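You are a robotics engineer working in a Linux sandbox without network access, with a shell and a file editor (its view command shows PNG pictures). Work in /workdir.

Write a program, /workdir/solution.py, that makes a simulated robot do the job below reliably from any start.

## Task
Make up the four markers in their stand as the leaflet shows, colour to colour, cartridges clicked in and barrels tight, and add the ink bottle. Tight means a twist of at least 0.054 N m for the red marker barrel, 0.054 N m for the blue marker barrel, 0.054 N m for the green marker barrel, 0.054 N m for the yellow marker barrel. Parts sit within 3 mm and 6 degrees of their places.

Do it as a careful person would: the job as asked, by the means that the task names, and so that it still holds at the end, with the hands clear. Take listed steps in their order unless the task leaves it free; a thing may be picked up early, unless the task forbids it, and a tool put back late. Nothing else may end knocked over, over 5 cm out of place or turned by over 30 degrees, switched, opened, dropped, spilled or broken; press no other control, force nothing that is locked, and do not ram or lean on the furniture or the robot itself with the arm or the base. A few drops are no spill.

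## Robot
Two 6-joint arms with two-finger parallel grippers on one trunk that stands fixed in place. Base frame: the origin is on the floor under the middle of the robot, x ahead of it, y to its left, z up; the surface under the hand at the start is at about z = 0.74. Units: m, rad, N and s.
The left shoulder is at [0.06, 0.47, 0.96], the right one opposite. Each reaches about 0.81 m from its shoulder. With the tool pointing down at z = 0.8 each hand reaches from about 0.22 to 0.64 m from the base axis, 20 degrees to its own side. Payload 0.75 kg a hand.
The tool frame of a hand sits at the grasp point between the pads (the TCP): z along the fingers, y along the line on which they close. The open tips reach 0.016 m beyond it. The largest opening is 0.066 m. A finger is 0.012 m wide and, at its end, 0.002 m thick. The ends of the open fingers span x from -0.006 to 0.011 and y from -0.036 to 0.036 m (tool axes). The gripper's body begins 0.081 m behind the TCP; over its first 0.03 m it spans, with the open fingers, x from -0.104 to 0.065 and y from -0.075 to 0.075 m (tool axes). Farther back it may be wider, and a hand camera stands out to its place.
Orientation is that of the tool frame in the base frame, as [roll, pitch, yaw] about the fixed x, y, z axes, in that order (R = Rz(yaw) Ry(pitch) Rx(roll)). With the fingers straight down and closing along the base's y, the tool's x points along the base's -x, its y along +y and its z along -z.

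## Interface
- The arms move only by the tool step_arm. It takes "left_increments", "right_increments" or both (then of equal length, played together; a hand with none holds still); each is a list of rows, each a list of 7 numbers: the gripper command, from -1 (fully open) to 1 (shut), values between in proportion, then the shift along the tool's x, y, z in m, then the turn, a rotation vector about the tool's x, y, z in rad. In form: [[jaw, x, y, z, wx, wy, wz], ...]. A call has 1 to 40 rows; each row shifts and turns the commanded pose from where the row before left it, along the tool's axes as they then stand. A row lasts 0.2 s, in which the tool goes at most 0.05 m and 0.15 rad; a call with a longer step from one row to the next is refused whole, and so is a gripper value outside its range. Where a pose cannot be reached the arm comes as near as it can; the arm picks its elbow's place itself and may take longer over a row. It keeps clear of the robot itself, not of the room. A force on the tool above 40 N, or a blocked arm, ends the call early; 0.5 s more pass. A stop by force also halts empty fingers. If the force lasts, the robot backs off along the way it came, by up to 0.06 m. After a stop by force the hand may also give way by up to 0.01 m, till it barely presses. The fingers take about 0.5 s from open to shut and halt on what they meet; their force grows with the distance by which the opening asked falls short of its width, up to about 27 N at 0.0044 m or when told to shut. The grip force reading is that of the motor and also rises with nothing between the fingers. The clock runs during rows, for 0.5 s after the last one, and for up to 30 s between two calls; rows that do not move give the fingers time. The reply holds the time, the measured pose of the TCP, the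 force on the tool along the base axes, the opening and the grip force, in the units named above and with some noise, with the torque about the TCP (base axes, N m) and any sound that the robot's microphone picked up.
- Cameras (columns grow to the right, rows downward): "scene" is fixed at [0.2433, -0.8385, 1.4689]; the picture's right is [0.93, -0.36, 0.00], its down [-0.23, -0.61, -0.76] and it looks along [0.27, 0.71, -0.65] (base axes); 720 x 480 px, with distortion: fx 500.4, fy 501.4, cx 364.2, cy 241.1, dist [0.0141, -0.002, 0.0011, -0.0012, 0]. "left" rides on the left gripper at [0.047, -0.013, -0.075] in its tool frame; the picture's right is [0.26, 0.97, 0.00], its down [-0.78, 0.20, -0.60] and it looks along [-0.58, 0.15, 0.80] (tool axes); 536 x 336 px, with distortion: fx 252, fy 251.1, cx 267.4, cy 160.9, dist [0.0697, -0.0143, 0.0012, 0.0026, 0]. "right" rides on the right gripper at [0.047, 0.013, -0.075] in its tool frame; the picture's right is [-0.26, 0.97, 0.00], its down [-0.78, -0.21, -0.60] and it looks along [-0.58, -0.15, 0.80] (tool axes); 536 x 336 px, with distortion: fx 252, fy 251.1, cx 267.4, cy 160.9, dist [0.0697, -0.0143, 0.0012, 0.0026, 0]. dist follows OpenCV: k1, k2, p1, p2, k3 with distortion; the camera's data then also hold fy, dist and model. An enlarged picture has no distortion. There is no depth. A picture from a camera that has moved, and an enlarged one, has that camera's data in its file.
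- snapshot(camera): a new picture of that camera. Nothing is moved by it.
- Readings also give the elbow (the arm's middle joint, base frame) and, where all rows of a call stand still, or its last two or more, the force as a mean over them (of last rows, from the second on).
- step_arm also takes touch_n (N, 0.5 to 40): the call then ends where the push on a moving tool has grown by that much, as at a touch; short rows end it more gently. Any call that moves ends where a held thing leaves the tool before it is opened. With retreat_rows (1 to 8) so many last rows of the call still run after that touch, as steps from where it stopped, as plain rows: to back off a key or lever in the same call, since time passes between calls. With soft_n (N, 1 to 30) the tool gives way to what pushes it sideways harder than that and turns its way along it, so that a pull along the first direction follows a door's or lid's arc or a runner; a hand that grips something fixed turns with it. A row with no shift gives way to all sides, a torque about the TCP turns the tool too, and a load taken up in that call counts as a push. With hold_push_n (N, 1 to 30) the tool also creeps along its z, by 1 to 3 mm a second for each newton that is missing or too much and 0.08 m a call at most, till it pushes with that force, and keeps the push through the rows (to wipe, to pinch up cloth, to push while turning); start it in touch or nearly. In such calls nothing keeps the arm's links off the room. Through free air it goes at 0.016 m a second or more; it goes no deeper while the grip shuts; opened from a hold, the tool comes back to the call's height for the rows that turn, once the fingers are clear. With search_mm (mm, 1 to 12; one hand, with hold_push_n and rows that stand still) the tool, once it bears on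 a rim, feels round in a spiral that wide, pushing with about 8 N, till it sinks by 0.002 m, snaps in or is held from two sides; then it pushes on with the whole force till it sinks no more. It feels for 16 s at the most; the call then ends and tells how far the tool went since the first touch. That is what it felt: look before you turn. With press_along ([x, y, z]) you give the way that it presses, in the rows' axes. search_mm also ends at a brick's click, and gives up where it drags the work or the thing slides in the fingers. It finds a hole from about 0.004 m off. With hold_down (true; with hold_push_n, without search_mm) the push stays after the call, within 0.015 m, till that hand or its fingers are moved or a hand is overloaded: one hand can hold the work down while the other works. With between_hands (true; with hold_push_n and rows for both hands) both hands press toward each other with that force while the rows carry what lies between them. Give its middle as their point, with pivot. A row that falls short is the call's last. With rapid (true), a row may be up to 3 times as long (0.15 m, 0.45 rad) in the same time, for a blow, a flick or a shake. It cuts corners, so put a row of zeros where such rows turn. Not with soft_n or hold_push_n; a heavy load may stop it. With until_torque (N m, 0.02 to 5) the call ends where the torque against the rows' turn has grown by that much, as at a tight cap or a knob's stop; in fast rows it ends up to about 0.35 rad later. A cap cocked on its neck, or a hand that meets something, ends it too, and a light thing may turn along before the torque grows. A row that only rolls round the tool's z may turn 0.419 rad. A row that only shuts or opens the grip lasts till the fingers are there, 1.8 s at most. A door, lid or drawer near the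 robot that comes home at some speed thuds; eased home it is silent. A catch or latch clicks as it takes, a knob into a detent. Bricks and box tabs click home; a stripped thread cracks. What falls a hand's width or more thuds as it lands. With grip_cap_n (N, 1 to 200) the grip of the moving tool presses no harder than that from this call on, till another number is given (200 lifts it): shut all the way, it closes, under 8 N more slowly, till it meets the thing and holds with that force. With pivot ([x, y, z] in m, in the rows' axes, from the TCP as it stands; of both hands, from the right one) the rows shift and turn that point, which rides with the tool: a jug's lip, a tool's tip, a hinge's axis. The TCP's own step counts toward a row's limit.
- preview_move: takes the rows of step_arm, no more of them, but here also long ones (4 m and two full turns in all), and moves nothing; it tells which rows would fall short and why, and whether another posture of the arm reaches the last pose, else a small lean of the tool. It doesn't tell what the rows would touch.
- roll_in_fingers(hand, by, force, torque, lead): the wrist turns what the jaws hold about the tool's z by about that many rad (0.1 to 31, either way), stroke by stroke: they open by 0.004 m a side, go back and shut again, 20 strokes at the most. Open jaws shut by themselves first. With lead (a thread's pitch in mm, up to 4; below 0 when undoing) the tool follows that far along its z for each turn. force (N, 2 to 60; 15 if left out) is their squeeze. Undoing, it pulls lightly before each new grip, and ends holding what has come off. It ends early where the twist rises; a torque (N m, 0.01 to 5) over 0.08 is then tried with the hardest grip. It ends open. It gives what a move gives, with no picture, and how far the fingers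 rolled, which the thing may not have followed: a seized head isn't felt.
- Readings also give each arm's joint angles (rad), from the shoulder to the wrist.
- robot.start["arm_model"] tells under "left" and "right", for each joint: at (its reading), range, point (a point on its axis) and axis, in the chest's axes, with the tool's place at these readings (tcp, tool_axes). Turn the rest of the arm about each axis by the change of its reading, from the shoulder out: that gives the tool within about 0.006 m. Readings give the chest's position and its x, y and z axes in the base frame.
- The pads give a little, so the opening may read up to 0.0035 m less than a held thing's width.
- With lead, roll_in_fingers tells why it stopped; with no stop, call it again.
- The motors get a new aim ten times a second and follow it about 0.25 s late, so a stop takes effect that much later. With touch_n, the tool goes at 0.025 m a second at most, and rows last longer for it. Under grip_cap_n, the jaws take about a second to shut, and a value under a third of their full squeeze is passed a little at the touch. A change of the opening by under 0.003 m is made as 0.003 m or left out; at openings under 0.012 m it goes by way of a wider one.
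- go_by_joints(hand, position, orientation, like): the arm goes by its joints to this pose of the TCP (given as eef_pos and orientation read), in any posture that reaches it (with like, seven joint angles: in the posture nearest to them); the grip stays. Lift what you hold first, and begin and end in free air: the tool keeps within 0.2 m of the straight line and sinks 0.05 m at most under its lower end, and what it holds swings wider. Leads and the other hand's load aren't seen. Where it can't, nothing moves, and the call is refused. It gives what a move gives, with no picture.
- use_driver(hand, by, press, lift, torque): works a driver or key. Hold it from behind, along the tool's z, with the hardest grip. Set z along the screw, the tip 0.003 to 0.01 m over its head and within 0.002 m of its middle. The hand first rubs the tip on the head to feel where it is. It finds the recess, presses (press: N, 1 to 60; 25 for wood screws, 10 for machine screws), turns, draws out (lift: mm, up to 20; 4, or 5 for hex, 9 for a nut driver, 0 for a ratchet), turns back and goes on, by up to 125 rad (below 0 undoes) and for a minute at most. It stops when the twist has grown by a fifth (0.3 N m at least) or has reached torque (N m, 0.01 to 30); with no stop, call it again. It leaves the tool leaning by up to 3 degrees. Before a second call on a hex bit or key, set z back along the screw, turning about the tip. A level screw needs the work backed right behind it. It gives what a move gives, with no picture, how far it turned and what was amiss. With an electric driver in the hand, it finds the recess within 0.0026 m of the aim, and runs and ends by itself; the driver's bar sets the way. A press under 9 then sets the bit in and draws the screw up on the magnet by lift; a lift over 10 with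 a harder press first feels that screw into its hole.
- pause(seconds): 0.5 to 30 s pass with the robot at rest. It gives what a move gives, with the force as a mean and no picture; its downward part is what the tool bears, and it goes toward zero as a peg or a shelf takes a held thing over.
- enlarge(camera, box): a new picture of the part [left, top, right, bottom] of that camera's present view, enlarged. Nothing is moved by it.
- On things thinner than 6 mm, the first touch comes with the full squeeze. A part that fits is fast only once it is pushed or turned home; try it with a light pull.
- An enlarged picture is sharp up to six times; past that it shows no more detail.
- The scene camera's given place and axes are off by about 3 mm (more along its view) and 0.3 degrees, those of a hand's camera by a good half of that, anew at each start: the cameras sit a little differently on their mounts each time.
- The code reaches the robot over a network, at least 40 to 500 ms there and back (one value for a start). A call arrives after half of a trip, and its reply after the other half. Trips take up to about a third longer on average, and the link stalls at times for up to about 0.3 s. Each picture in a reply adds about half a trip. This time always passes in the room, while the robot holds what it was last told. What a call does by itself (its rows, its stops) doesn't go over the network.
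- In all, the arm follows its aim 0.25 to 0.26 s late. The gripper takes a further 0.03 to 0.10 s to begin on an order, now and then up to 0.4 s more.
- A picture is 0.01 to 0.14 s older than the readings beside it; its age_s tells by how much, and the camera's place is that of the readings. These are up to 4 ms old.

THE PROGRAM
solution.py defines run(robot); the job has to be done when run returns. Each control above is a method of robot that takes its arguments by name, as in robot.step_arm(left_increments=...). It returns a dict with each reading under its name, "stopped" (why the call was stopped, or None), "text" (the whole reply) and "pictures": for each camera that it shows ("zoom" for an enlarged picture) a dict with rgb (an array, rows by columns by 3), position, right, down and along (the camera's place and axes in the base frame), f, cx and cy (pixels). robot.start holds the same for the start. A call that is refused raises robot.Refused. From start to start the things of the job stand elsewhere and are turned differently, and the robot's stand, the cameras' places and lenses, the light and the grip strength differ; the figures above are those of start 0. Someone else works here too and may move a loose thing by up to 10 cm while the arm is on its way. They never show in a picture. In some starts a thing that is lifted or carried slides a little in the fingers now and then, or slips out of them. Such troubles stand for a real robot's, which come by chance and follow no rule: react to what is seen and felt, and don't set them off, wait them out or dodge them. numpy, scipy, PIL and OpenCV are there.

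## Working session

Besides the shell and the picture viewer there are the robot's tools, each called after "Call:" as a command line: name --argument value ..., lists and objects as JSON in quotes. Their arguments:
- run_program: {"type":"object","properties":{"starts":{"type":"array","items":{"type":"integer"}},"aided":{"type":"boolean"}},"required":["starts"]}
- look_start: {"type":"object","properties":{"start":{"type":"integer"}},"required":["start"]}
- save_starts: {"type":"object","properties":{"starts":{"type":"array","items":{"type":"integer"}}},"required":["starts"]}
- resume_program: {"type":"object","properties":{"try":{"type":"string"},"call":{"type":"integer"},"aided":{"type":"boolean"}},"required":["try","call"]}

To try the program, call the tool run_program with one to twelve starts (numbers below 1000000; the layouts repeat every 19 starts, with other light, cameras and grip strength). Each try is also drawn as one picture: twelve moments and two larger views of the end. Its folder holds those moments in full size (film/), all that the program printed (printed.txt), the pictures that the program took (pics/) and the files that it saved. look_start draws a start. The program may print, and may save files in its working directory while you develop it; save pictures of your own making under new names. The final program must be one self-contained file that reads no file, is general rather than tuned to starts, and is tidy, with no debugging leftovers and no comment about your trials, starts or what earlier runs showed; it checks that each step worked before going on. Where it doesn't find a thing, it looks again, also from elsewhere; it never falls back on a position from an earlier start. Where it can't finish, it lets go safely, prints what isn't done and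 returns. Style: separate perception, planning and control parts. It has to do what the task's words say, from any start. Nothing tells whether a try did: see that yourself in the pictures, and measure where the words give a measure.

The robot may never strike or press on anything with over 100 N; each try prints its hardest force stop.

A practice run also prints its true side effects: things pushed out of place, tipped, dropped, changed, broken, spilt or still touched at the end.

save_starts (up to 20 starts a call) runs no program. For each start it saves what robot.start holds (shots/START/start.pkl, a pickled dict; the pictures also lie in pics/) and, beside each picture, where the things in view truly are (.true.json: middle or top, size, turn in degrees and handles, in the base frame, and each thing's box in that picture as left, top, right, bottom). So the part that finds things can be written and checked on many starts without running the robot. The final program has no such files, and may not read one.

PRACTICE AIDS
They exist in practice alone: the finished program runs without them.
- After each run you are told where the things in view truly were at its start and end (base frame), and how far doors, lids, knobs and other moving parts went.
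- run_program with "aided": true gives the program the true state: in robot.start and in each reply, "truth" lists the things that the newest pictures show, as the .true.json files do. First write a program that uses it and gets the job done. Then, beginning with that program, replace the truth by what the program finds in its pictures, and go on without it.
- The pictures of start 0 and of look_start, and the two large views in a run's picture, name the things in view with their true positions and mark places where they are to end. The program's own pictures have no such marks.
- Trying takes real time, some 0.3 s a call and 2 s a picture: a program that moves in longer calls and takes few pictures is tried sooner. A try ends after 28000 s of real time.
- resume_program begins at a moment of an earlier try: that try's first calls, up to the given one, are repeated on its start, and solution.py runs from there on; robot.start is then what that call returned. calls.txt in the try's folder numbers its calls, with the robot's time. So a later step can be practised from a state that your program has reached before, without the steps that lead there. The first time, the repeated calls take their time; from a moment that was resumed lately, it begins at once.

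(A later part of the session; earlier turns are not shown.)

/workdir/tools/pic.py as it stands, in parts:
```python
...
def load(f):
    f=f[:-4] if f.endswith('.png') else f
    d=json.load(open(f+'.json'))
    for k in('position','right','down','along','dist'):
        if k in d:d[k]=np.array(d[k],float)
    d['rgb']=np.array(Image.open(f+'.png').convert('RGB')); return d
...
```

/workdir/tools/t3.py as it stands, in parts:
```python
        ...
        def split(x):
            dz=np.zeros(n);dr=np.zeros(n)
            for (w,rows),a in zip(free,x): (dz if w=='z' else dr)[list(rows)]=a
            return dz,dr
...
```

```bash
cd /workdir; cat src/f_shove.py; cat exp/base3.py; cat exp/g1.py; cat exp/g2.py; cat exp/h2.py
```

```text
# ======================================================================
# Planning: sliding the stand. Points on the table are complex numbers; a place is a middle and a heading.
# ======================================================================

STAND_GYRATION = 0.124   # the lever at which the stand turns as readily as it slides
FINGERTIP = np.array([0.003, 0.0, TIP_Z])
STROKE_STEP, STROKE_STEPS = 0.0125, 14
HOLE_LEAN = 0.36   # fingers that lean more ride up out of a hole


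def planar(points):
    points = np.asarray(points)
    return points[..., 0] + 1j * points[..., 1]


def spatial(point, height=0.0):
    return np.array([point.real, point.imag, height])


def on_stand(middles, headings, points):
    return np.asarray(middles)[..., None] + np.exp(1j * np.asarray(headings))[..., None] * points


def outside(points, half):
    return np.maximum(np.abs(points.real) - half[0], np.abs(points.imag) - half[1])


def corners(half):
    return np.array([a * half[0] + 1j * b * half[1] for a in (-1, 1) for b in (-1, 1)])


def crowding(scene, middles, headings):
    """How far the stand at each of many places intrudes on the other things, or strays from the safe part of the table."""
    own = on_stand(middles, headings, corners(STAND_HALF))
    terms = [own.real.max(-1) - scene.back, scene.front + 0.06 - middles.real, BODY_FRONT + 0.02 - own.real.min(-1)]
    for board in scene.boards.values():
        middle, turn = planar(board[:3, 3]), planar(board[:3, 0])
        terms.append(0.004 - outside((own - middle) / turn, BOARD_HALF).min(-1))
        local = (middle + turn * corners(BOARD_HALF) - middles[..., None]) * np.exp(-1j * headings)[..., None]
        terms.append(0.004 - outside(local, STAND_HALF).min(-1))
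    for part in scene.things():
        if not part.in_stand and not scene.on_board(part.middle):
            local = (planar(part.middle) - middles) * np.exp(-1j * headings)
            terms.append(part.shape.length / 2 + 0.01 - outside(local, STAND_HALF))
    return np.maximum(np.max(terms, 0), 0.0)


def within_reach(scene, parts, reaches):
    """A measure of how far places are from having some parts' seats over the table and within each (arm, distance)."""
    def shortfall(middles, headings):
        sockets = on_stand(middles, headings, np.array([scene.socket(part) for part in parts]))
        terms = [np.abs(sockets - planar(kin.shoulder)).max(-1) - reach for kin, reach in reaches]
        return np.max(terms + [max(scene.front, BODY_FRONT + 0.09) - sockets.real.min(-1)], 0)
    return shortfall


def near_to(stand):
    """A measure of how far places are from being about a given one."""
    def shortfall(middles, headings):
        turn = wrap(headings - heading(stand[:3, 0]))
        return np.maximum(np.abs(middles - planar(stand[:3, 3])) - 0.035, 0.1 * (np.abs(turn) - 0.35))
    return shortfall


def contacts(scene):
    """The ways to slide the stand: a point of it, a direction, a wall's inward normal (0 in a hole) and a cost."""
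    holes = {"bottle": (RECESS_X, 0.0), "red": (SOCKET_X["red"], 0.5)}
    ways = [(x, np.exp(1j * angle), 0, cost) for name, (x, cost) in holes.items() if name not in scene.filled()
            for angle in np.arange(24) * math.pi / 12]
    walls = [(x - normal * STAND_HALF[1], normal) for normal in (1j, -1j) for x in np.linspace(-0.11, 0.11, 7)]
    walls += [(1j * y - normal * STAND_HALF[0], normal) for normal in (1, -1) for y in (-0.02, 0.0, 0.02)]
    ways += [(point, normal * np.exp(1j * angle), normal, 0.2) for point, normal in walls for angle in (-0.35, 0.0, 0.35)]
    return [np.array(column) for column in zip(*ways)]


def balks(scene, kin, ways):
    """Whether an arm has already failed to slide the stand in about such directions."""
    return sum((ways * np.conj(way)).real > 0.9 for other, way in scene.failed_strokes if other is kin) > 0


def slide(scene, arms, middles, headings):
    """Places and costs after every step of every straight stroke from each of some places (step, place, stroke)."""
    points, directions, normals, costs = contacts(scene)
    way = on_stand(0j, headings, directions)
    tip = on_stand(middles, headings, points)
    middles, headings = middles[:, None], headings[:, None]
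    allowed, worst, trail = crowding(scene, middles, headings), np.zeros(way.shape), []
    awkward = np.array([np.zeros(way.shape) + 99 * balks(scene, kin, way) for kin in arms])
    for step in range(STROKE_STEPS):
        across = 1j * points * np.exp(1j * headings)
        force = way - across * (across.conj() * way).real / (STAND_GYRATION ** 2 + np.abs(points) ** 2)
        slipping = (force * (normals * np.exp(1j * headings)).conj()).real < 0.88 * np.abs(force * normals)
        middles = middles + STROKE_STEP * force
        headings = headings + STROKE_STEP * (across.conj() * force).real / STAND_GYRATION ** 2
        worst = np.maximum(worst, 100 * (crowding(scene, middles, headings) - allowed) + 99 * slipping)
        for k, kin in enumerate(arms):
            for at in (tip + way * STROKE_STEP * (step + 1), tip - way * 0.02 * np.abs(normals)):
                out = at - planar(kin.shoulder)
                lean = np.maximum(np.abs(out) - 0.575, 0) / 0.2
                overhang = lean * np.maximum(-(way.conj() * out).real / np.abs(out), 0)
                beyond = (lean > np.where(normals, 0.75, HOLE_LEAN)) | (overhang > 0.45) | (at.real < BODY_FRONT + 0.025)
                awkward[k] = np.maximum(awkward[k], overhang + 0.5 * lean + 99 * beyond)
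        trail.append((middles, headings, 1 + costs + 0.03 * step + worst + awkward.min(0)))
    return [np.array(column) for column in zip(*trail)]


class Stroke:
    """A straight run of the shut fingers, in a hole of the stand or against its side."""

    def __init__(self, scene, contact, steps, middle, heading_after):
        point, direction, normal, _ = (column[contact] for column in contacts(scene))
        self.way = scene.stand[:3, :3] @ spatial(direction)
        self.in_hole, self.stand = normal == 0, stand_pose([middle.real, middle.imag, heading_after])
        play, depth = (-0.005, 0.02) if not self.in_hole else (0.012, 0.010) if point == RECESS_X else (0.0, 0.006)
        at = apply(scene.stand, spatial(point, -depth))
        self.start = at if self.in_hole else at - 0.022 * (scene.stand[:3, :3] @ spatial(normal))
        self.stations = [at + self.way * play, at + self.way * (play + steps * STROKE_STEP)]
        self.kin = self.R = None

    def tools(self, R):
        return [pose(R, point) @ pose(p=-FINGERTIP) for point in (self.start, *self.stations)]

    def has_room(self, scene, R):
        points, before, room = hand_points(0.0), scene.stand, True
        for stand, T in zip((before, before, self.stand), self.tools(R)):
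            scene.put_stand(stand)
            room = (room and scene.clearance(apply(T, points), ["stand", "floor"], 0.009) > 0.008
                    and scene.clearance(apply(T, points[points[:, 2] < -0.03]), (), 0.009) > 0.008)
        scene.put_stand(before)
        return room

    def choose_hand(self, scene, arms):
        """Find the arm and the orientation that suit the stroke best. Returns whether there are any."""
        options = []
        for lean, azimuth, spin in itertools.product(np.radians([0, 10, 20, 30, 40, 50]), np.arange(12) * math.pi / 6,
                                                     np.arange(8) * math.pi / 4):
            R = pointing(azimuth, lean, spin)
            overhang = -R[:, 2] @ self.way + 0.1 * (1 - R[:, 0] @ self.way)
            if overhang > 0.55 or (self.in_hole and lean > HOLE_LEAN) or (azimuth and not lean) or not self.has_room(scene, R):
                continue
            first, _, last = self.tools(R)
            for kin in (kin for kin in arms if not balks(scene, kin, planar(self.way))):
                joints = [kin.inverse(T, 0.05) for T in (raised(first, 0.06), first, last, raised(last, 0.06))]
                if all(q is not None for q in joints) and np.ptp(joints, axis=0).max() < 0.9:
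                    ease = min(0.2, *(kin.leeway(q) for q in joints))
                    options.append((3 * ease - 2 * max(overhang, 0) - 0.3 * lean - 0.1 * abs(joints[1][5]), kin, R))
        if options:
            _, self.kin, self.R = best_of(options)
        return bool(options)


def next_stroke(scene, arms, shortfall):
    """The first stroke of the cheapest run of strokes that does away with a shortfall, or None."""
    middles, headings = planar(scene.stand[None, :3, 3]), np.array([heading(scene.stand[:3, 0])])
    idle, spent, firsts = 100 * (shortfall(middles, headings)[0] + 0.015), np.zeros(1), None
    for depth in range(4):
        middles, headings, costs = slide(scene, arms, middles, headings)
        spent = (costs + spent[:, None]).ravel()
        if depth == 0:
            openings, best = (middles[:, 0], headings[:, 0]), np.full(spent.shape, math.inf)
        firsts = np.arange(len(spent)) if depth == 0 else np.broadcast_to(firsts[:, None], costs.shape).ravel()
        middles, headings = middles.ravel(), headings.ravel()
        total = spent + 100 * np.maximum(shortfall(middles, headings) + 0.015, 0) + 100 * crowding(scene, middles, headings)
        total += 40 * np.maximum(BODY_FRONT + 0.1 - on_stand(middles, headings, corners(STAND_HALF)).real.min(-1), 0)
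        np.minimum.at(best, firsts, total)
        order = np.argsort(total)[:6000]
        cells = np.round(np.column_stack([middles.real, middles.imag, 0.12 * headings])[order] / 0.02)
        beam = order[np.sort(np.unique(cells, axis=0, return_index=True)[1])[:60]]
        middles, headings, spent, firsts = middles[beam], headings[beam], spent[beam], firsts[beam]
    for first in np.argsort(best)[:25]:
        step, contact = np.unravel_index(first, openings[0].shape)
        stroke = Stroke(scene, contact, step + 1, openings[0][step, contact], openings[1][step, contact])
        if best[first] < idle + 4 and stroke.choose_hand(scene, arms):
            return stroke
    return None

import pickle,time,traceback
np.set_printoptions(precision=4,suppress=True,linewidth=220)
_Link=Link
class Link(_Link):
    def __init__(s,robot): super().__init__(robot);s.truth={};s.n=0;s.nv=0;s.note(robot.start);K_[0]=s
    def note(s,r):
        for t in (r.get('truth') or []): s.truth[t['name']]=t
    def call(s,n,**k):
        s.n+=1;r=super().call(n,**k);s.note(r)
        for key in r:
            if not (key in USUAL or key.split('_',1)[-1] in USUAL or 'allow a turn' in key or 'it has an f' in key or 'it sank' in str(r[key])): log('   !',s.n,key,str(r[key])[:300])
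        for line in r.get('text','').splitlines():
            if not line.startswith(('left_','right_','chest','left joints','right joints','picture','time_s','truth')) and line.split(':')[0] not in r and line.strip(): log('   ?',s.n,line[:300])
        return r
USUAL={'eef_pos','orientation','force','ft_torque','gripper_width','gripper_force','joint angles','elbow','time_s','stopped','text','pictures','truth','chest position','chest axes','mean force','taken','stops so far'}
K_=[None];QUIET=set();LOG=[None]
def log(*a):
    if LOG[0] is None: LOG[0]=open('log.txt','w')
    print(*a,file=LOG[0],flush=True)
def mm(T): return (untwist(T)*[1000,1000,1000,57.3,57.3,57.3]).round(1)
def keep(k,tag,v,**x):
    w=copy.copy(v);w.rgb=w.rgb.astype(np.uint8);w.maps={};w.hidden=None if w.hidden is None else w.hidden.astype(np.uint8)
    k.nv+=1;pickle.dump((tag,w.__dict__,x),open(f'view_{k.nv:03d}_{tag}.pkl','wb'))
def tru(k,n): t=k.truth.get(n);return t and (t['centre'],t['yaw'],t['tilt'])
def true_pose(t,K):
    c=np.array(t['centre'])
    if t['tilt']>45:
        z=-flat(np.radians(t['yaw']+90));x=np.cross(EZ,z);return pose(np.column_stack([x,np.cross(z,x),z]),c-z*K.length/2)
    return pose(rot(EZ*np.radians(t['yaw'])),c-EZ*K.length/2)
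def rel(k,p):
    if p.name not in k.truth or 'marker stand' not in k.truth: return ''
    t=k.truth[p.name];s=k.truth['marker stand'];S=pose(rot(EZ*np.radians(s['yaw'])),np.array(s['centre'])+[0,0,.02])
    return ((apply(inv(S),t['centre'])-[SOCKET_X.get(p.colour,RECESS_X),0,p.shape.length/2+SEAT_HEIGHT[p.shape]])*1000).round(1).tolist(),round(wrap(t['yaw']-s['yaw'],60),1),t['tilt']
def said(text): return ' | '.join(l for l in text.splitlines() if not l.startswith(('left_','right_','chest','left joints','right joints','picture','time_s','truth')))[:500]
def save(job,tag):
    k=job.link;r,s=k.robot,k.state;k.robot=k.state=None
    ids={id(x):n for n,x in dict(NIB=NIB,CARTRIDGE=CARTRIDGE,BARREL=BARREL,BOTTLE=BOTTLE,COLLAR=COLLAR).items()}
    class P(pickle.Pickler):
        def persistent_id(s,o):
            if isinstance(o,type) and o.__name__ in globals() and globals()[o.__name__] is o: return o.__name__
            return ids.get(id(o))
    P(open(f'state_{tag}.pkl','wb')).dump(job);k.robot,k.state=r,s;log('SAVED',tag,'call',k.n,k.state['time_s'])
def restore(robot,f):
    class U(pickle.Unpickler):
        def persistent_load(s,n): return globals()[n]
    job=U(open(f,'rb')).load();k=K_[0]=job.link;k.robot=robot;k.state=robot.start
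    for h in job.hands: h.arm.aim_known=False;h.__dict__.setdefault('fumbles',0);h.arm.__dict__.setdefault('extra_lag',np.zeros((2,6)))
    return job
JOB=[None]
def dbg(tag,a,b=None,c=None,part=None):
    k=K_[0];head=f'{k.n} {tag}'
    if tag in QUIET: return
    if tag=='follow':
        pickle.dump((k.n,a.name,a.joints,a.aim,a.sense,b,a.aim_known,a.kin.shoulder_load(a.joints),a.lead(a.joints,a.sense)),open('follow.pkl','ab'))
    elif isinstance(a,Arm):
        T=a.tool;log(' ',head,a.name[0],'' if b is None else (-a.gap_to(b,np.zeros(3) if c is None else c)[:3]*1000).round(1).tolist(),'lag',((a.aim-a.joints-a.friction(a.joints)[0])*1000).round().astype(int).tolist(),'w',a.opening)
    elif isinstance(a,View):
        keep(k,tag,a,T=b and b.T,kind=part and part.shape.kind,colour=part and part.colour,prior=c)
        if c is not None: log(' ',head,f'v{k.nv}',b and (mm(inv(c)@b.T).tolist(),round(b.support,2),b.count),(rel(k,part) if tag=='seat' else tru(k,part.name) or '') if part else (tru(k,'marker stand') or '', b and place_of(b.T)) if tag=='locate' else '')
    elif tag=='stock':
        t=k.truth.get(a.name);log(' ',head,a.name,round(b,2),a.middle.round(3),'up' if a.upright else 'lying',t and ((a.middle-t['centre'])*1000).round())
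    elif tag=='pick': log(head,a.name,'L' if b.kin.shoulder[1]>0 else 'R','merit',round(b.merit,2),'tilt',round(math.degrees(angle_between(b.tool[:3,2],-EZ))),'open',round(b.opening*1000),'RESTAGE' if b.leave is not None else '',k.state['time_s'])
    elif tag=='stroke':
        p=apply(inv(JOB[0].scene.stand),a.start);log(head,'L' if a.kin.shoulder[1]>0 else 'R',(('recess' if p[0]>0 else 'red') if a.in_hole else f'side {p.round(2)}'),(a.stations[1]-a.stations[0]).round(3),'lean',round(math.degrees(angle_between(a.R[:,2],-EZ))),'to',place_of(a.stand))
    elif tag=='done': log(head,a.name,rel(k,a),k.state['time_s'],'cpu',round(time.process_time()));save(JOB[0],a.name.replace(' ','_'))
    elif tag=='stage': pass
    elif tag=='trouble': log('TROUBLE',head,a,[f'{f.name}' for f in traceback.extract_tb(a.__traceback__)][1:]);print('   at call',k.n)
    else: log(' ',head,a,b if b is not None else '')
def run(robot):
    job=JOB[0]=Job(robot)
    if any(job.attempt(job.prepare) for _ in range(3)):
        save(job,'survey');job.assemble()
    job.finish()
    print('cpu',round(time.process_time()))
def run(robot):
    job=JOB[0]=restore(robot,'/workdir/runs/038_start9/state_survey.pkl');sc=job.scene
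    for shape in (NIB,CARTRIDGE):
        for _ in range(14):
            if job.due(shape): job.attempt(job.advance,job.due(shape))
    print('left:',[p.name for p in sc.parts.values() if not p.done],round(time.process_time()))
import random
RNG=random.Random(1);MODE=[1];REC=[];TRACE=[]
_wiggle,_insert,_dbg=Arm.wiggle,Hand.insert,dbg
def dbg(tag,a,b=None,c=None,part=None):
    if tag=='lower':
        TRACE.append((tag,a.tool,a.aim-a.joints-a.friction(a.joints)[0]))
    else: _dbg(tag,a,b,c,part)
def wiggle(a,point,radius):
    TRACE.append(('before',a.tool,a.aim-a.joints-a.friction(a.joints)[0]))
    m=MODE[0]
    if m==0: a.lower(raised(a.tool,-.008),point,1,0.009)
    elif m==1: _wiggle(a,point,.003)
    elif m==2: _wiggle(a,point,.006)
    elif m==3: a.push(-EZ*8,point,2)
    TRACE.append(('after',a.tool,a.aim-a.joints-a.friction(a.joints)[0]))
Arm.wiggle=wiggle
def insert(s):
    part,arm=s.held,s.arm
    if not getattr(part,'tried',0):
        part.tried=1;place=s.approach_seat()
        for trial in range(8 if part.shape is not BOTTLE else 4):
            seated=s.align(place);MODE[0]=trial%4 if part.shape is not BOTTLE else 1+trial%2;TRACE.clear();an=RNG.random()*6.28
            aside=flat(an)*RNG.choice([0,0,.0007,.0012])
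            ok=s.probe(pose(p=aside)@seated)
            foot=apply(s.grasp,EZ*(NIB_POINT if part.shape is NIB else 0.0))
            tr=[(t,apply(T,foot)-apply(seated,foot),l) for t,T,l in TRACE]
            REC.append(dict(name=part.name,kind=part.shape.kind,arm=arm.name,mode=MODE[0],aside=aside,ok=ok,trace=tr,grasp=s.grasp,seated=seated,stand=s.scene.stand,n=s.arm.link.n,end=-arm.gap_to(seated,foot)[:3],shoulder=arm.kin.shoulder))
            pickle.dump(REC,open('trials.pkl','wb'))
            h=-arm.gap_to(seated,PAD)[2];rim=RIMS[part.shape][-1]
            arm.relax();arm.glide(raised(seated,max(h,rim)+.018),.005)
        MODE[0]=1
    _insert(s)
Hand.insert=insert
def run(robot):
    job=JOB[0]=Job(robot)
    if any(job.attempt(job.prepare) for _ in range(3)):
        save(job,'survey')
        cols=['yellow',RNG.choice(['red','blue','green'])] if int(robot.start['left_eef_pos'][0]*1e4)%2 else ['green','red']
        for p in job.scene.parts.values():
            if p.colour and (p.colour not in cols or (p.shape is BARREL and p.colour!=cols[0])): p.setbacks=99
        for shape in (NIB,CARTRIDGE,BARREL,BOTTLE): job.fit_all(shape)
    print('cpu',round(time.process_time()),[p.name for p in job.scene.parts.values() if p.done])
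```

```bash
cd /workdir; sed -n 150,255p src/a_geom.py; cat src/c_shapes.py; cat tools/t19.py tools/t20.py tools/l.sh tools/dev.py
```

```text
        pixels = np.asarray(pixels, float)
        xy = cv2.undistortPoints(pixels.reshape(-1, 1, 2), K, self.dist).reshape(-1, 2)
        rays = unit(np.column_stack([xy, np.ones(len(xy))])) @ self.frame[:3, :3].T
        return rays.reshape(pixels.shape[:-1] + (3,))

    def on_plane(self, pixels, height, normal=EZ):
        """Where the pixels' rays meet a plane whose normal points to the camera's side."""
        rays, origin = self.rays(pixels), self.frame[:3, 3]
        return origin + rays * ((height - origin @ normal) / np.minimum(rays @ normal, -1e-3))[..., None]

    def inside(self, pixels, margin=0.0):
        return np.all((pixels >= margin) & (pixels <= self.size - 1 - margin), axis=-1)

    def sample(self, pixels, image=None):
        image = self.rgb if image is None else image
        pixels = np.asarray(pixels, np.float32)
        grid = pixels.reshape(-1, 1, 2) if pixels.ndim == 2 else pixels
        values = cv2.remap(image, grid[..., 0], grid[..., 1], cv2.INTER_LINEAR, borderMode=cv2.BORDER_REPLICATE)
        return values.reshape(pixels.shape[:-1] + image.shape[2:])


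class Kinematics:
    """One arm: waist, shoulder, elbow and a spherical wrist. Joint angles are always those that the robot reads.

    `nominal` is the tool's pose as the robot believes it; `forward` and `inverse` deal in true poses, given the
    errors of the joints' zeros, of the arm's base and of the hand's seat on the wrist.
    """

    def __init__(self, model, chest):
        used = [0, 1, 3, 4, 5, 6]
        at = np.array(model["at"])[used]
        points = np.array(model["point"])[used] + chest
        self.limits = np.array(model["range"])[used]
        self.sense = float(np.sign(model["axis"][0][2]))
        self.shoulder = points[1]
        upper = points[2] - points[1]
        self.upper = norm(upper)
        self.fore = norm(points[4] - points[2])
        self.hand = norm(np.array(model["tcp"]) + chest - points[4])
        self.crank = math.atan2(upper @ flat(self.sense * at[0]), upper[2]) - at[1]
        self.set_errors(np.zeros(18))

    def set_errors(self, errors):
        self.errors, self.zero_error = errors, errors[:6]
        self.base = pose(p=self.shoulder) @ twist(errors[6:12]) @ pose(p=-self.shoulder)
        self.seat = twist(errors[12:])

    def chain(self, q):
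        """Elbow, wrist, the six joint axes and the tool's pose of a faultless arm."""
        s = self.sense
        waist = rot(EZ * s * q[0])
        elbow = self.shoulder + waist @ rot(EY * (q[1] + self.crank)) @ EZ * self.upper
        forearm = waist @ rot(EY * (q[1] + q[2]))
        wrist = elbow + forearm[:, 2] * self.fore
        rolled = forearm @ rot(EZ * s * q[3])
        R = rolled @ rot(EY * q[4]) @ rot(EZ * s * q[5])
        axes = np.array([s * EZ, waist[:, 1], waist[:, 1], s * forearm[:, 2], rolled[:, 1], s * R[:, 2]])
        return elbow, wrist, axes, pose(R, wrist + R[:, 2] * self.hand)

    def nominal(self, q):
        return self.chain(q)[3]

    def forward(self, q):
        return self.base @ self.nominal(q + self.zero_error) @ self.seat

    def jacobian(self, q, point=(0.0, 0.0, 0.0), true=True):
        elbow, wrist, axes, T = self.chain(q + self.zero_error * true)
        pivots = np.array([self.shoulder, self.shoulder, elbow, wrist, wrist, wrist])
        return np.vstack([np.cross(axes, apply(T, point) - pivots).T, axes.T])

    def shoulder_load(self, q):
        """Torque of the arm's weight about the shoulder, in N m."""
        elbow, wrist, axes, T = self.chain(q)
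        moment = 0.93 * (elbow - self.shoulder) + 0.77 * (wrist - self.shoulder) + 0.32 * (T[:3, 3] - self.shoulder)
        return float(np.cross(moment, -9.81 * EZ) @ axes[1])

    def inverse(self, T, margin=0.0):
        """Joint angles (elbow up, wrist bent down) for a tool pose, or None if they leave no such leeway."""
        s, T = self.sense, inv(self.base) @ T @ inv(self.seat)
        d = T[:3, 3] - T[:3, 2] * self.hand - self.shoulder
        bend = (d @ d - self.upper ** 2 - self.fore ** 2) / (2 * self.upper * self.fore)
        if abs(bend) > 1:
            return None
        bend = math.acos(bend)
        lean = math.atan2(math.hypot(d[0], d[1]), d[2]) - math.atan2(
            self.fore * math.sin(bend), self.upper + self.fore * math.cos(bend))
        W = (rot(EZ * heading(d)) @ rot(EY * (lean + bend))).T @ T[:3, :3]
        q = np.array([s * heading(d), lean - self.crank, bend + self.crank, s * math.atan2(W[1, 2], W[0, 2]),
                      math.acos(np.clip(W[2, 2], -1, 1)), s * math.atan2(W[2, 1], -W[2, 0])]) - self.zero_error
        return q if self.leeway(q) > margin else None

    def leeway(self, q):
        """How far the joints are from their ends, from a stretched elbow and from a straight wrist."""
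        least = q + np.minimum(self.zero_error, 0)
        return min(*(q - self.limits[:, 0] - 0.03), *(self.limits[:, 1] - 0.03 - q),
                   0.5 * (least[2] - self.crank - 0.15), least[4] - 0.15)

    def line(self, start, goal, step=0.02, turn=0.12):
        """Joint angles along a straight line of the tool."""
        move, spin = goal[:3, 3] - start[:3, 3], rotvec(start[:3, :3].T @ goal[:3, :3])
        count = max(1, math.ceil(max(norm(move) / step, norm(spin) / turn)))
        path = [self.inverse(pose(start[:3, :3] @ rot(spin * k / count), start[:3, 3] + move * k / count), -0.02)
                for k in range(1, count + 1)]
        if any(q is None for q in path):
            raise Trouble("a pose is out of reach")
        return path

# ======================================================================
# Perception: the shapes of the things
# ======================================================================

STAND_HALF = (0.138, 0.045)
STAND_HEIGHT = 0.040
SOCKET_X = dict(zip(COLOURS, (-0.104, -0.052, 0.0, 0.052)))
SOCKET_APOTHEM = 0.0086
RECESS_X, RECESS_RADIUS = 0.106, 0.0188
LABEL_Y, LABEL_HALF = -0.029, (0.016, 0.008)


def stand_outline(eye, filled=()):
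    """The stand, origin in the middle of its top, x from the red socket to the bottle's recess."""
    outline = Outline()
    for colour, x in SOCKET_X.items():
        centre = np.array([x, LABEL_Y, 0.0002])
        for sign in (-1, 1):
            middle = centre + sign * EY * LABEL_HALF[1]
            outline.add_line(middle - EX * 0.013, middle + EX * 0.013, -sign * EY, colour, 0.002, tag=f"label y{sign}")
            middle = centre + sign * EX * LABEL_HALF[0]
            outline.add_line(middle - EY * 0.005, middle + EY * 0.005, -sign * EX, colour, 0.001, tag=f"label x{sign}")
        if colour not in filled:
            for k in range(6):
                out = flat(math.pi / 6 + k * math.pi / 3)
                middle, half = np.array([x, 0, -0.0004]) + out * SOCKET_APOTHEM, np.cross(EZ, out) * 0.0035
                outline.add_line(middle - half, middle + half, -out, "shade", 0.002, 0.3, tag=f"socket{k}")
    if "bottle" not in filled:
        out = ring(30)
        outline.add([RECESS_X, 0, -0.0004] + out * RECESS_RADIUS, np.cross(EZ, out), -out, "shade", 0.3, tag="recess")
    for axis, other, half, length in ((EX, EY, *STAND_HALF), (EY, EX, *STAND_HALF[::-1])):
        for sign in (-1, 1):
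            out, run = sign * axis, other * (length - 0.006)
            if eye @ out < half:
                middle = out * (half - 0.0005) - EZ * 0.0003
                outline.add_line(middle - run, middle + run, -out, "wood", 0.004, tag=f"rim{out[:2]}")
            elif eye @ out > half + 0.15 * eye[2]:
                middle = out * half - EZ * 0.0345
                outline.add_line(middle - run, middle + run, EZ, "wood", 0.006, 0.3, tag=f"foot{out[:2]}")
    return outline


class Turned:
    """A part that is round or six-sided about its z axis, which points up once it is in place.

    Each row of the profile (in mm, from the bottom's middle round to the top's) holds the height, the radius, the
    number of sides (0 if round) and the material from there to the next row; "own" is the part's colour.
    """

    def __init__(self, kind, profile, bore=0.0):
        self.kind, self.bore = kind, bore
        self.z, self.r = (np.array([row[k] for row in profile]) / 1000 for k in (0, 1))
        self.sides, self.materials = ([row[k] for row in profile] for k in (2, 3))
        self.length, self.radius = self.z.max(), self.r.max()
        self.normals = unit(np.column_stack([np.diff(self.z), -np.diff(self.r)]))
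        outer = self.r / np.where(self.sides, math.cos(math.pi / 6), 1)
        self.cylinders = np.array([[self.z[k], self.z[k + 1], max(outer[k:k + 2])]
                                   for k in range(len(profile) - 1) if self.z[k + 1] - self.z[k] > 0.0005])

    def contains(self, points):
        z = points[..., 2]
        row = np.clip(np.searchsorted(self.z, z) - 1, 0, len(self.z) - 1)
        angle = np.arctan2(points[..., 1], points[..., 0])
        out = np.hypot(points[..., 0], points[..., 1])
        out = out * np.where(np.array(self.sides)[row], np.cos(angle % (math.pi / 3) - math.pi / 6), 1)
        return (z > 0) & (z < self.length) & (out < np.interp(z, self.z, self.r) - 0.0002)

    def hull(self, margin=0.0):
        """Points all round the part."""
        return np.vstack([ring(8) * (radius + margin) + EZ * z for low, high, radius in self.cylinders
                          for z in np.linspace(low - margin, high + margin, int((high - low) / 0.008) + 2)])

    def outline(self, eye, colour=None, span=(-1.0, 1.0), outline=None):
        """The visible silhouette and colour boundaries between two heights."""
        found = Outline()
        materials = [colour if material == "own" else material for material in self.materials]
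        for k in range(len(self.normals)):
            self.add_flanks(found, eye, k, materials[k])
            if k and self.r[k] > 0.002:
                self.add_rim(found, eye, k, materials[k - 1], materials[k])
        if self.bore and eye[2] > self.length + 0.5 * norm(eye[:2]):
            out = ring(20)
            found.add(out * self.bore + EZ * (self.length - 0.0005), np.cross(EZ, out), -out, "shade", 0.5, "bore")
        columns = found.arrays()
        points = columns[0]
        sight = points[:, None] + unit(eye - points)[:, None] * np.linspace(0.001, 0.03, 16)[:, None]
        keep = ~self.contains(sight).any(1) & (points[:, 2] >= span[0]) & (points[:, 2] <= span[1])
        outline = Outline() if outline is None else outline
        outline.parts.append([column[keep] for column in columns])
        return outline

    def add_flanks(self, outline, eye, k, material):
        (z0, z1), (r0, r1), (across, up) = self.z[k:k + 2], self.r[k:k + 2], self.normals[k]
        if z1 - z0 < 0.003 or material is None:
            return
        if self.sides[k]:
            facing = across * (ring(6, math.pi / 6) @ eye - r0) + up * (eye[2] - z0) > 0
            outs = ring(6)[facing != np.roll(facing, 1)] / math.cos(math.pi / 6)
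            for out in ring(6)[facing & np.roll(facing, 1)] / math.cos(math.pi / 6):
                outline.add_line(out * r0 + EZ * z0, out * r1 + EZ * z1, np.cross(EZ, out), "crease", 0.003, 0.7, "crease")
        else:
            cosine = (r0 - up / across * (eye[2] - z0)) / (norm(eye[:2]) + 1e-9)
            outs = [flat(heading(eye) + sign * math.acos(cosine)) for sign in (-1, 1) if abs(cosine) < 0.95]
        for out in outs:
            outline.add_line(out * r0 + EZ * z0, out * r1 + EZ * z1, -out, material, 0.002, tag=f"flank{k}")

    def add_rim(self, outline, eye, k, below, above):
        out = ring(36, math.pi / 36)
        face = ring(6, math.pi / 6).repeat(6, axis=0) if self.sides[k] else out
        points = out * (self.r[k] / np.sum(out * face, 1))[:, None] + EZ * self.z[k]
        seen = [np.sum((face * across + EZ * up) * (eye - points), 1) > 0 for across, up in self.normals[k - 1:k + 1]]
        for side, material, other, sign in ((0, below, above, -1), (1, above, below, 1)):
            if material is not None:
                boundary = other == "white" and material != "white"
                pick = seen[side] & (~seen[1 - side] | boundary)
                across, up = self.normals[k - 1 + side]
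                outline.add(points[pick], np.cross(EZ, face[pick]), sign * (EZ * across - face[pick] * up), material,
                            min(1.0, self.r[k] / 0.004), f"rim{k}")


NIB = Turned("nib unit", [
    (0, 0, 0, "own"), (0, 0.75, 0, "own"), (6.5, 2.5, 0, "own"), (8, 2.5, 0, "white"), (8, 2.9, 0, "white"),
    (14.5, 5.0, 0, "white"), (18, 5.0, 0, "own"), (18, 6.9, 6, "own"), (19.4, 8.2, 6, "own"), (42, 8.2, 6, "own"),
    (42, 7.0, 0, "white"), (50.5, 7.0, 0, "white"), (50.9, 6.6, 0, "white"), (50.9, 0, 0, None)], bore=0.005)
NIB_POINT = 0.018   # how far the point stands out from the six-sided body
CARTRIDGE = Turned("ink cartridge", [
    (0, 0, 0, "white"), (0, 4.0, 0, "white"), (0.8, 4.7, 0, "white"), (12, 4.7, 0, "own"), (61, 4.7, 0, "own"),
    (62, 3.8, 0, "own"), (62, 0, 0, None)])
BARREL = Turned("marker barrel", [
    (0, 0, 0, "own"), (0, 9.4, 0, "own"), (61.8, 9.5, 0, "white"), (68.2, 9.5, 0, "own"), (80.7, 9.5, 0, "own"),
    (82, 8.2, 0, "own"), (82, 0, 0, None)])
BOTTLE = Turned("ink bottle", [
    (0, 0, 0, "dark"), (0, 16.5, 0, "dark"), (1.5, 17.8, 0, "dark"), (40, 17.8, 0, "dark"), (44, 15.8, 0, "dark"),
    (48.5, 10.6, 0, "white"), (62, 10.6, 0, "white"), (63, 10, 0, "white"), (63, 0, 0, None)])
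COLLAR = Turned("collar", [
    (0, 0, 0, "pale wood"), (0, 10, 0, "pale wood"), (19, 10, 0, "pale wood"), (19, 0, 0, None)], bore=0.0056)

BOARD_HALF, BOARD_HEIGHT = (0.16, 0.13), 0.008


def board_outline(eye):
    """The blue top of a parts board, origin in its middle."""
    outline = Outline()
    for axis, other, half, length in ((EX, EY, *BOARD_HALF), (EY, EX, *BOARD_HALF[::-1])):
        for out in (axis, -axis):
            outline.add_line(out * half - other * length, out * half + other * length, -out, "mat", 0.008, tag=f"{out[:2]}")
    return outline


FULL_OPENING = 0.066
TIP_Z, TIP_X = 0.0174, (-0.0017, 0.0080)
PAD = np.array([0.003, 0.0, 0.013])   # the point of the tool at which things are pinched
FINGER_SPREAD = {"camera side": 0.205, "far side": 0.36, "back": 0.42, "pad": 0.10}


def finger_outline(eye, opening):
    """The straight edges at the ends of the two fingers, in the tool frame."""
    outline = Outline()
    for side in (-1, 1):
        near = np.array([TIP_X[1], side * opening / 2, TIP_Z + 0.0002])
        far = np.array([TIP_X[0], side * opening / 2, TIP_Z - 0.0002])
        if side * eye[1] < opening / 2 - 0.004:
            outline.add_line(near + 0.15 * (far - near), near + 0.85 * (far - near), side * EY, "shade", 0.0008)
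            run = unit([-FINGER_SPREAD["far side"], side * FINGER_SPREAD["pad"], -1])
            outline.add_line(far + run * 0.003, far + run * 0.04, side * EY, "shade", 0.002)
        run = unit([FINGER_SPREAD["camera side"], side * FINGER_SPREAD["back"], -1])
        start = near + side * EY * 0.0019
        outline.add_line(start + run * 0.002, start + run * 0.022, -EX, "shade", 0.001)
    return outline


def finger_corners(opening, side, length=0.05):
    """Corners of the wedge that one finger's last part fills."""
    corners = []
    for h in (0.0, length):
        for x in (TIP_X[0] - FINGER_SPREAD["far side"] * h, TIP_X[1] + FINGER_SPREAD["camera side"] * h):
            for y in (FINGER_SPREAD["pad"] * h, 0.002 + FINGER_SPREAD["back"] * h):
                corners.append([x, side * (opening / 2 + y), TIP_Z - h])
    return np.array(corners)


def finger_mask(view, tool, opening):
    """Pixels that the fingers of the hand at `tool` cover in a picture, with a small rim."""
    mask = np.zeros(view.rgb.shape[:2], np.uint8)
    for side in (-1, 1):
        knuckle = [[x, side * (opening / 2 + y), z] for x, z in ((0.031, -0.050), (0.024, -0.037), (0.0, -0.037),
                   (-0.025, -0.07), (0.01, -0.07)) for y in (0.006, 0.033)]
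        for corners in (finger_corners(opening, side, 0.07), np.array(knuckle)):
            pixels = np.clip(view.pixels(apply(tool, corners)), -4000, 4000)
            cv2.fillConvexPoly(mask, cv2.convexHull(np.round(pixels).astype(np.int32)), 1)
    rim = 2 * int(2 + view.focal[0] / 250) + 1
    return cv2.dilate(mask, np.ones((rim, rim), np.uint8)).astype(np.float32)

import pickle,glob,sys,numpy as np
run=sys.argv[1] if len(sys.argv)>1 else '044'
R=[dict(r,start=f.split('_start')[1].split('/')[0]) for f in sorted(glob.glob(f'/workdir/runs/{run}_*/trials.pkl')) for r in pickle.load(open(f,'rb'))]
for kind,rim in (('nib unit',12),('ink cartridge',8.9),('marker barrel',8.9),('ink bottle',12)):
    S=[r for r in R if r['kind']==kind]
    direct=[r for r in S if r['ok'] and not any(t[0]=='before' for t in r['trace'])]
    print(kind,'n',len(S),'ok',sum(r['ok'] for r in S),'direct',len(direct),'calls',round(np.mean([len(r['trace']) for r in S]),1))
    for m in range(4):
        W=[r for r in S if r['mode']==m and any(t[0]=='before' for t in r['trace'])]
        hs=[([t[1][2] for t in r['trace'] if t[0]=='before'][-1]*1e3,[t[1][2] for t in r['trace'] if t[0]=='after'][-1]*1e3,r['ok']) for r in W]
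        print('  mode',m,'rescued',sum(r['ok'] for r in W),'of',len(W),' '.join(f'{a:.0f}>{b:.0f}' for a,b,_ in hs))
    for s in sorted(set(r['start'] for r in S),key=int):
        print('   ',s,' '.join(n.split()[0][0]+next(r['arm'][0].upper() for r in S if r['start']==s and r['name']==n)+':'+''.join(('D' if r in direct else 'w') if r['ok'] else '.' for r in S if r['start']==s and r['name']==n) for n in sorted(set(r['name'] for r in S if r['start']==s))) if False else ' '.join(n.split()[0][0]+':'+''.join(('D' if not any(t[0]=='before' for t in r['trace']) else 'w') if r['ok'] else '.' for r in S if r['start']==s and r['name']==n) for n in sorted(set(r['name'] for r in S if r['start']==s))),end=' |')
    print()
import pickle,glob,sys,numpy as np
run,start,name=sys.argv[1:4]
R=[r for r in pickle.load(open(f'/workdir/runs/{run}_start{start}/trials.pkl','rb')) if r['name'].startswith(name)]
for i in map(int,sys.argv[4:]):
    r=R[i];print(i,r['arm'],'mode',r['mode'],r['ok'],'call',r['n'],(r['aside']*1e3).round(1))
    print('  '+' | '.join(f"{t[0][0]} {(t[1]*1e3).round(1).tolist()} {(t[2]*1e3).round().astype(int).tolist()}".replace(', ',',') for t in r['trace']))
#!/bin/bash
# l.sh run from to : log lines with call numbers in a range
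f=$(ls -d /workdir/runs/$1* | head -1)/log.txt
grep -v "it has an f\| said \|since the first touch\|SAVED" $f | awk -v a=${2:-0} -v b=${3:-99999} '{n=($1=="TROUBLE"||$1=="!"||$1=="?")?$2:$1; if(n>=a&&n<=b) print}' | sed 's/  */ /g; s/, /,/g' | cut -c1-${W:-170}
import sys,pickle,glob,os
sys.path.insert(0,'/workdir/tools')
from pic import load,last,Image
from mont import mont
from truth import truth
import numpy as np
np.set_printoptions(precision=4,suppress=True,linewidth=200)
for _f in sorted(glob.glob('/workdir/src/[a-z]_*.py')): exec(compile(open(_f).read(),_f,'exec'))
def rpose(r,h): return pose(Rotation.from_euler('xyz',r[h+'_orientation']).as_matrix(),r[h+'_eef_pos'])
def rq(r,h): return np.array(r[h+'_joint angles'])[[0,1,3,4,5,6]]
def draw(view,shape,T,reach=3,scale=1):
    im=cv2.resize(view.rgb.astype(np.uint8),None,fx=scale,fy=scale,interpolation=cv2.INTER_CUBIC)
    m=measure_outline(view,shape,T,reach)
    if m is None: return im
    for p,n,o,q in zip(m['pixels'],m['normals'],m['offsets'],m['quality']):
        c=(0,255,0) if q>.2 and abs(o)<1 else (255,255,0) if q>.2 else (255,0,255)
        x=(p+.5)*scale-.5; cv2.circle(im,(int(round(x[0]*8)),int(round(x[1]*8))),6,c,-1,shift=3)
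    return im
def groups(view,shape,T,reach=3,acc=None):
    m=measure_outline(view,shape,T,reach)
    mm=1000*np.linalg.norm(apply(inv(view.frame)@T,m['points']),axis=1)/view.focal[0]
    out={}
    for t in sorted(set(m['tags'])):
        k=(m['tags']==t)&(m['quality']>.2)
        if k.sum()>1:
            out[t]=round(float(np.median(m['offsets'][k]*mm[k])),2)
            if acc is not None: acc.setdefault(t,[]).append(out[t])
    return out
def getview(f):
    tag,d,x=pickle.load(open(f,'rb'));v=View.__new__(View);v.__dict__.update(d);v.rgb=v.rgb.astype(np.float32)
    if v.hidden is not None: v.hidden=v.hidden.astype(np.float32)
    v.maps={};v.tag=tag;v.x=x;v.file=f;return v
def views(pat='',run=None):
    run=last() if run is None else (run if '/' in str(run) else glob.glob(f'/workdir/runs/{run}*')[0])
    return [getview(f) for f in sorted(glob.glob(f'{run}/view_*{pat}*.pkl'))]
def u8(v): return v.rgb.astype(np.uint8)
def rectify(v,o,u,w,ur,wr,k,grid=10,gamma=1):
    U,W=np.meshgrid(np.arange(ur[0],ur[1],1/k),np.arange(wr[1],wr[0],-1/k))
    P=np.asarray(o)+U[...,None]*np.asarray(u)/1000+W[...,None]*np.asarray(w)/1000
    im=(255*(v.sample(v.pixels(P))/255)**gamma).astype(np.uint8).copy();g=im.copy()
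    for a in range(int(np.ceil(ur[0]/grid))*grid,ur[1],grid):
        x=int((a-ur[0])*k);cv2.line(g,(x,0),(x,9999),(255,0,255),1);cv2.putText(im,str(a),(x+1,10),0,.33,(255,0,255))
    for a in range(int(np.ceil(wr[0]/grid))*grid,wr[1],grid):
        y=int((wr[1]-a)*k);cv2.line(g,(0,y),(9999,y),(255,0,255),1);cv2.putText(im,str(a),(0,y-1),0,.33,(255,0,255))
    return cv2.addWeighted(im,.72,g,.28,0)
def mm(T): return (untwist(T)*[1000,1000,1000,57.3,57.3,57.3]).round(1)
exec(open('/workdir/exp/base3.py').read())
class _R: start=None
def state(run,tag): return restore(_R,glob.glob(f"/workdir/runs/{run}*/state_{tag}.pkl")[0])
```

```bash
cd /workdir; cat > tools/t21.py <<'E'
import pickle,glob,sys,numpy as np
run=sys.argv[1] if len(sys.argv)>1 else '044'
R=[dict(r,start=f.split('_start')[1].split('/')[0]) for f in sorted(glob.glob(f'/workdir/runs/{run}_*/trials.pkl')) for r in pickle.load(open(f,'rb'))]
kind=sys.argv[2]
for r in R:
    if r['kind'].endswith(kind):
        tr=r['trace']
        if not tr: continue
        print(r['start'],r['name'][:3],r['arm'][0],int(r['ok']),'z',' '.join(f"{t[1][2]*1e3:.0f}"+('' if t[0]=='lower' else t[0][0]) for t in tr),'| lag2',tr[0][2][1].round(3)*1000,'| end',(r['end']*1e3).round(1))
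E
python tools/t21.py 044 barrel | cut -c1-220
```

```text
0 gre r 0 z 68 68 67 66 65 65 65b 63 61 61 61 60 59 57 57a 16 14 14 13 11 10 7 7 7 7 7 7 7b 7 7 7 7 7a | lag2 -16.0 | end [5.1 4.7 6.9]
0 gre r 0 z 19 18 17 17 17 18 18b 17a | lag2 -18.0 | end [-0.2  2.1 16.9]
0 gre r 1 z 27 26 25 22 20 17 15 12 8 8 8 8 4 4 4 4 3 | lag2 16.0 | end [5.7 1.5 3.5]
0 gre r 0 z 21 21 20 18 18 17 17 17 17b 15a | lag2 -21.0 | end [-1.9 -0.6 15.5]
0 gre r 1 z 23 23 23 23 20 19 15 14 10 7 5 3 3 3 3 3 | lag2 18.0 | end [6.4 1.6 3.5]
0 gre r 0 z 19 20 18 18 18 17 17 17b 17a | lag2 -19.0 | end [-0.1 -0.3 16.6]
0 gre r 0 z 23 21 19 19 17 17 15 15 15 15 15 15 15 15b 14a | lag2 21.0 | end [ 2.2  0.3 14.3]
0 gre r 1 z 25 25 24 24 22 22 19 17 14 11 7 6 4 4 4 4 3 | lag2 16.0 | end [2.3 0.2 3.5]
1 gre r 0 z 67 67 66 65 65 63 62 62 62 62b 61 61 60 58 57 55 55a 19 18 16 13 9 9 8 8 8 8 8 8 8b 8 8 4 4 3 3 3a | lag2 -17.0 | end [3.7 2.8 3.3]
1 gre r 0 z 19 19 19 18 17 17 17 17b 17a | lag2 -19.0 | end [ 0.9 -0.8 17.2]
1 gre r 1 z 20 18 17 13 11 10 5 5 5 5 4 | lag2 17.0 | end [1.8 3.6 4.3]
1 gre r 0 z 21 20 18 18 18 18 18b 16a | lag2 -15.0 | end [ 0.4 -2.3 16.4]
1 gre r 1 z 26 25 25 21 20 20 16 16 14 11 10 6 5 4 4 4 4 | lag2 15.0 | end [2.1 2.5 4.3]
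1 gre r 0 z 18 18 18 17 17 15 14 14b 13a | lag2 -18.0 | end [-0.2 -0.7 13.4]
1 gre r 1 z 21 21 18 17 16 15 13 10 10 9 6 6 5 5 5 5 | lag2 15.0 | end [1.7 2.2 4.8]
1 gre r 0 z 17 16 16 16 16 16 16 16b 16a | lag2 25.0 | end [ 0.8  3.  15.9]
10 yel r 0 z 68 68 63 62 62 61 57 18 19 19 19 19 18 18b 17 16 15 12 11 10 10a | lag2 26.0 | end [0.9 0.9 9.9]
10 yel r 0 z 17 17 15 15 15 16 15 14 14b 12a | lag2 -22.0 | end [-0.1 -0.8 12.1]
10 yel r 0 z 18 13 12 12 11 9 9 9 9 9 9b 9a | lag2 20.0 | end [-1.1  0.4  8.6]
10 yel r 1 z 13 13 10 10 9 9 9 9 5 5 5 5 5 | lag2 10.0 | end [2.7 2.2 4.7]
10 yel r 1 z 17 17 16 15 12 11 11 12 12b 12 12 11 9 8 6 6a 5 5 5 5 | lag2 -20.0 | end [3.4 5.1 5. ]
10 yel r 0 z 22 21 19 17 17 17 17 17 16 16 16b 16a | lag2 22.0 | end [ 1.2  2.4 15.9]
11 yel r 1 z 67 66 66 64 64 64 64 62 60 58 19 16 14 10 10 9 9 9 9 9 9b 9 8 7 6 3 -6 -6a | lag2 -14.0 | end [ 0.6  0.5 -5.6]
11 yel r 1 z 17 16 16 12 12 11 9 7 5 4 4 4 4 4 | lag2 12.0 | end [3.4 4.5 3.6]
11 yel r 0 z 20 18 17 17 16 16 16 16 16b 16a | lag2 -20.0 | end [-1.1  0.4 15.6]
11 yel r 1 z 23 21 18 16 12 10 8 5 4 4 4 4 4 | lag2 12.0 | end [1.5 2.6 3.6]
11 yel r 0 z 21 21 21 19 19 19 18 17 17b 17 16 16 16 16a | lag2 -13.0 | end [ 2.3  2.6 16.1]
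11 yel r 1 z 22 21 18 15 14 12 10 10 9 6 4 4 4 4 4 | lag2 13.0 | end [2.6 5.3 3.6]
11 yel r 0 z 16 16 16 16 16 16 16b 13a | lag2 12.0 | end [-0.6 -0.  13.5]
11 yel r 0 z 23 23 23 23 22 21 20 18 16 16 16 16 16b 16a | lag2 11.0 | end [ 0.5  1.9 15.8]
12 yel r 0 z 61 61 61 60 58 29 29 28 27 24 22 19 16 11 11 9 8 8 8 8 8b 8 8 8 8 8a | lag2 -18.0 | end [6.2 2.7 7.9]
12 yel r 0 z 16 16 15 15 12 12 12 12b 11a | lag2 -19.0 | end [-0.3 -1.3 11. ]
12 yel r 0 z 17 15 11 11 8 8 8 8 8 8 8 8b 7a | lag2 14.0 | end [-2.2 -1.1  7.2]
12 yel r 0 z 17 15 15 15 12 10 8 8 8 8 8b 8a | lag2 17.0 | end [1.8 0.6 7.9]
12 yel r 0 z 19 19 19 17 17 17 17 17b 16 16 13 10 10 8 8a | lag2 -12.0 | end [0.  1.7 8.2]
12 yel r 0 z 16 13 13 13 11 9 8 8 7 7 7 7b 7a | lag2 22.0 | end [0.5 1.7 7. ]
4 yel r 1 z 70 69 67 67 66 63 62 58 17 15 12 12 10 10 10 8 8 8 8 8 8b 6 4 4 4 4 4 4a 4 3 3 3 2 | lag2 26.0 | end [5.3 8.5 2.3]
4 yel r 0 z 24 24 25 25 25 23 23b 23a | lag2 -11.0 | end [ 0.3 -0.4 23.4]
4 yel r 1 z 17 16 15 13 11 11 8 7 5 4 4 4 4 3 | lag2 24.0 | end [3.2 6.3 3.5]
4 yel r 0 z 22 22 22 21 21 20 20b 16a | lag2 -16.0 | end [-2.7 -4.5 15.8]
4 yel r 1 z 16 14 13 12 11 8 6 5 4 4 4 3 3 | lag2 22.0 | end [4.4 6.1 3.4]
4 yel r 0 z 20 20 20 19 19 18 18 18b 17a | lag2 -17.0 | end [-0.5 -1.6 17.1]
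4 yel r 1 z 16 16 15 13 10 9 6 4 4 4 4 4 | lag2 21.0 | end [2.5 3.2 3.9]
4 yel r 0 z 17 17 17 17 16 15 15 14 14b 4a | lag2 -19.0 | end [-3.2 -7.3  4.4]
7 gre r 1 z 69 67 64 64 64 63 59 57 20 15 14 13 11 9 9 9 9 4 4 4 4 4 | lag2 17.0 | end [2.4 1.6 4.4]
7 gre r 0 z 20 19 19 19 16 16 15 14 14b 13a | lag2 -16.0 | end [-0.5  0.2 13.3]
7 gre r 1 z 19 16 15 13 9 7 5 5 5 5 5 | lag2 13.0 | end [2.1 2.2 4.7]
7 gre r 1 z 17 15 13 11 9 6 5 5 5 5 4 | lag2 15.0 | end [2.1 1.1 4.3]
7 gre r 1 z 17 17 17 17 17 8 7 5 5 5 5 5 | lag2 23.0 | end [3.5 1.9 5. ]
7 gre r 1 z 18 16 12 10 8 5 5 5 5 5 | lag2 17.0 | end [1.3 1.3 4.8]
7 gre r 1 z 20 19 17 17 14 11 10 8 5 5 5 5 5 | lag2 19.0 | end [2.8 2.7 4.7]
7 gre r 0 z 21 21 20 19 19 19 19 18 18b 10a | lag2 -18.0 | end [-2.  -3.7  9.7]
```

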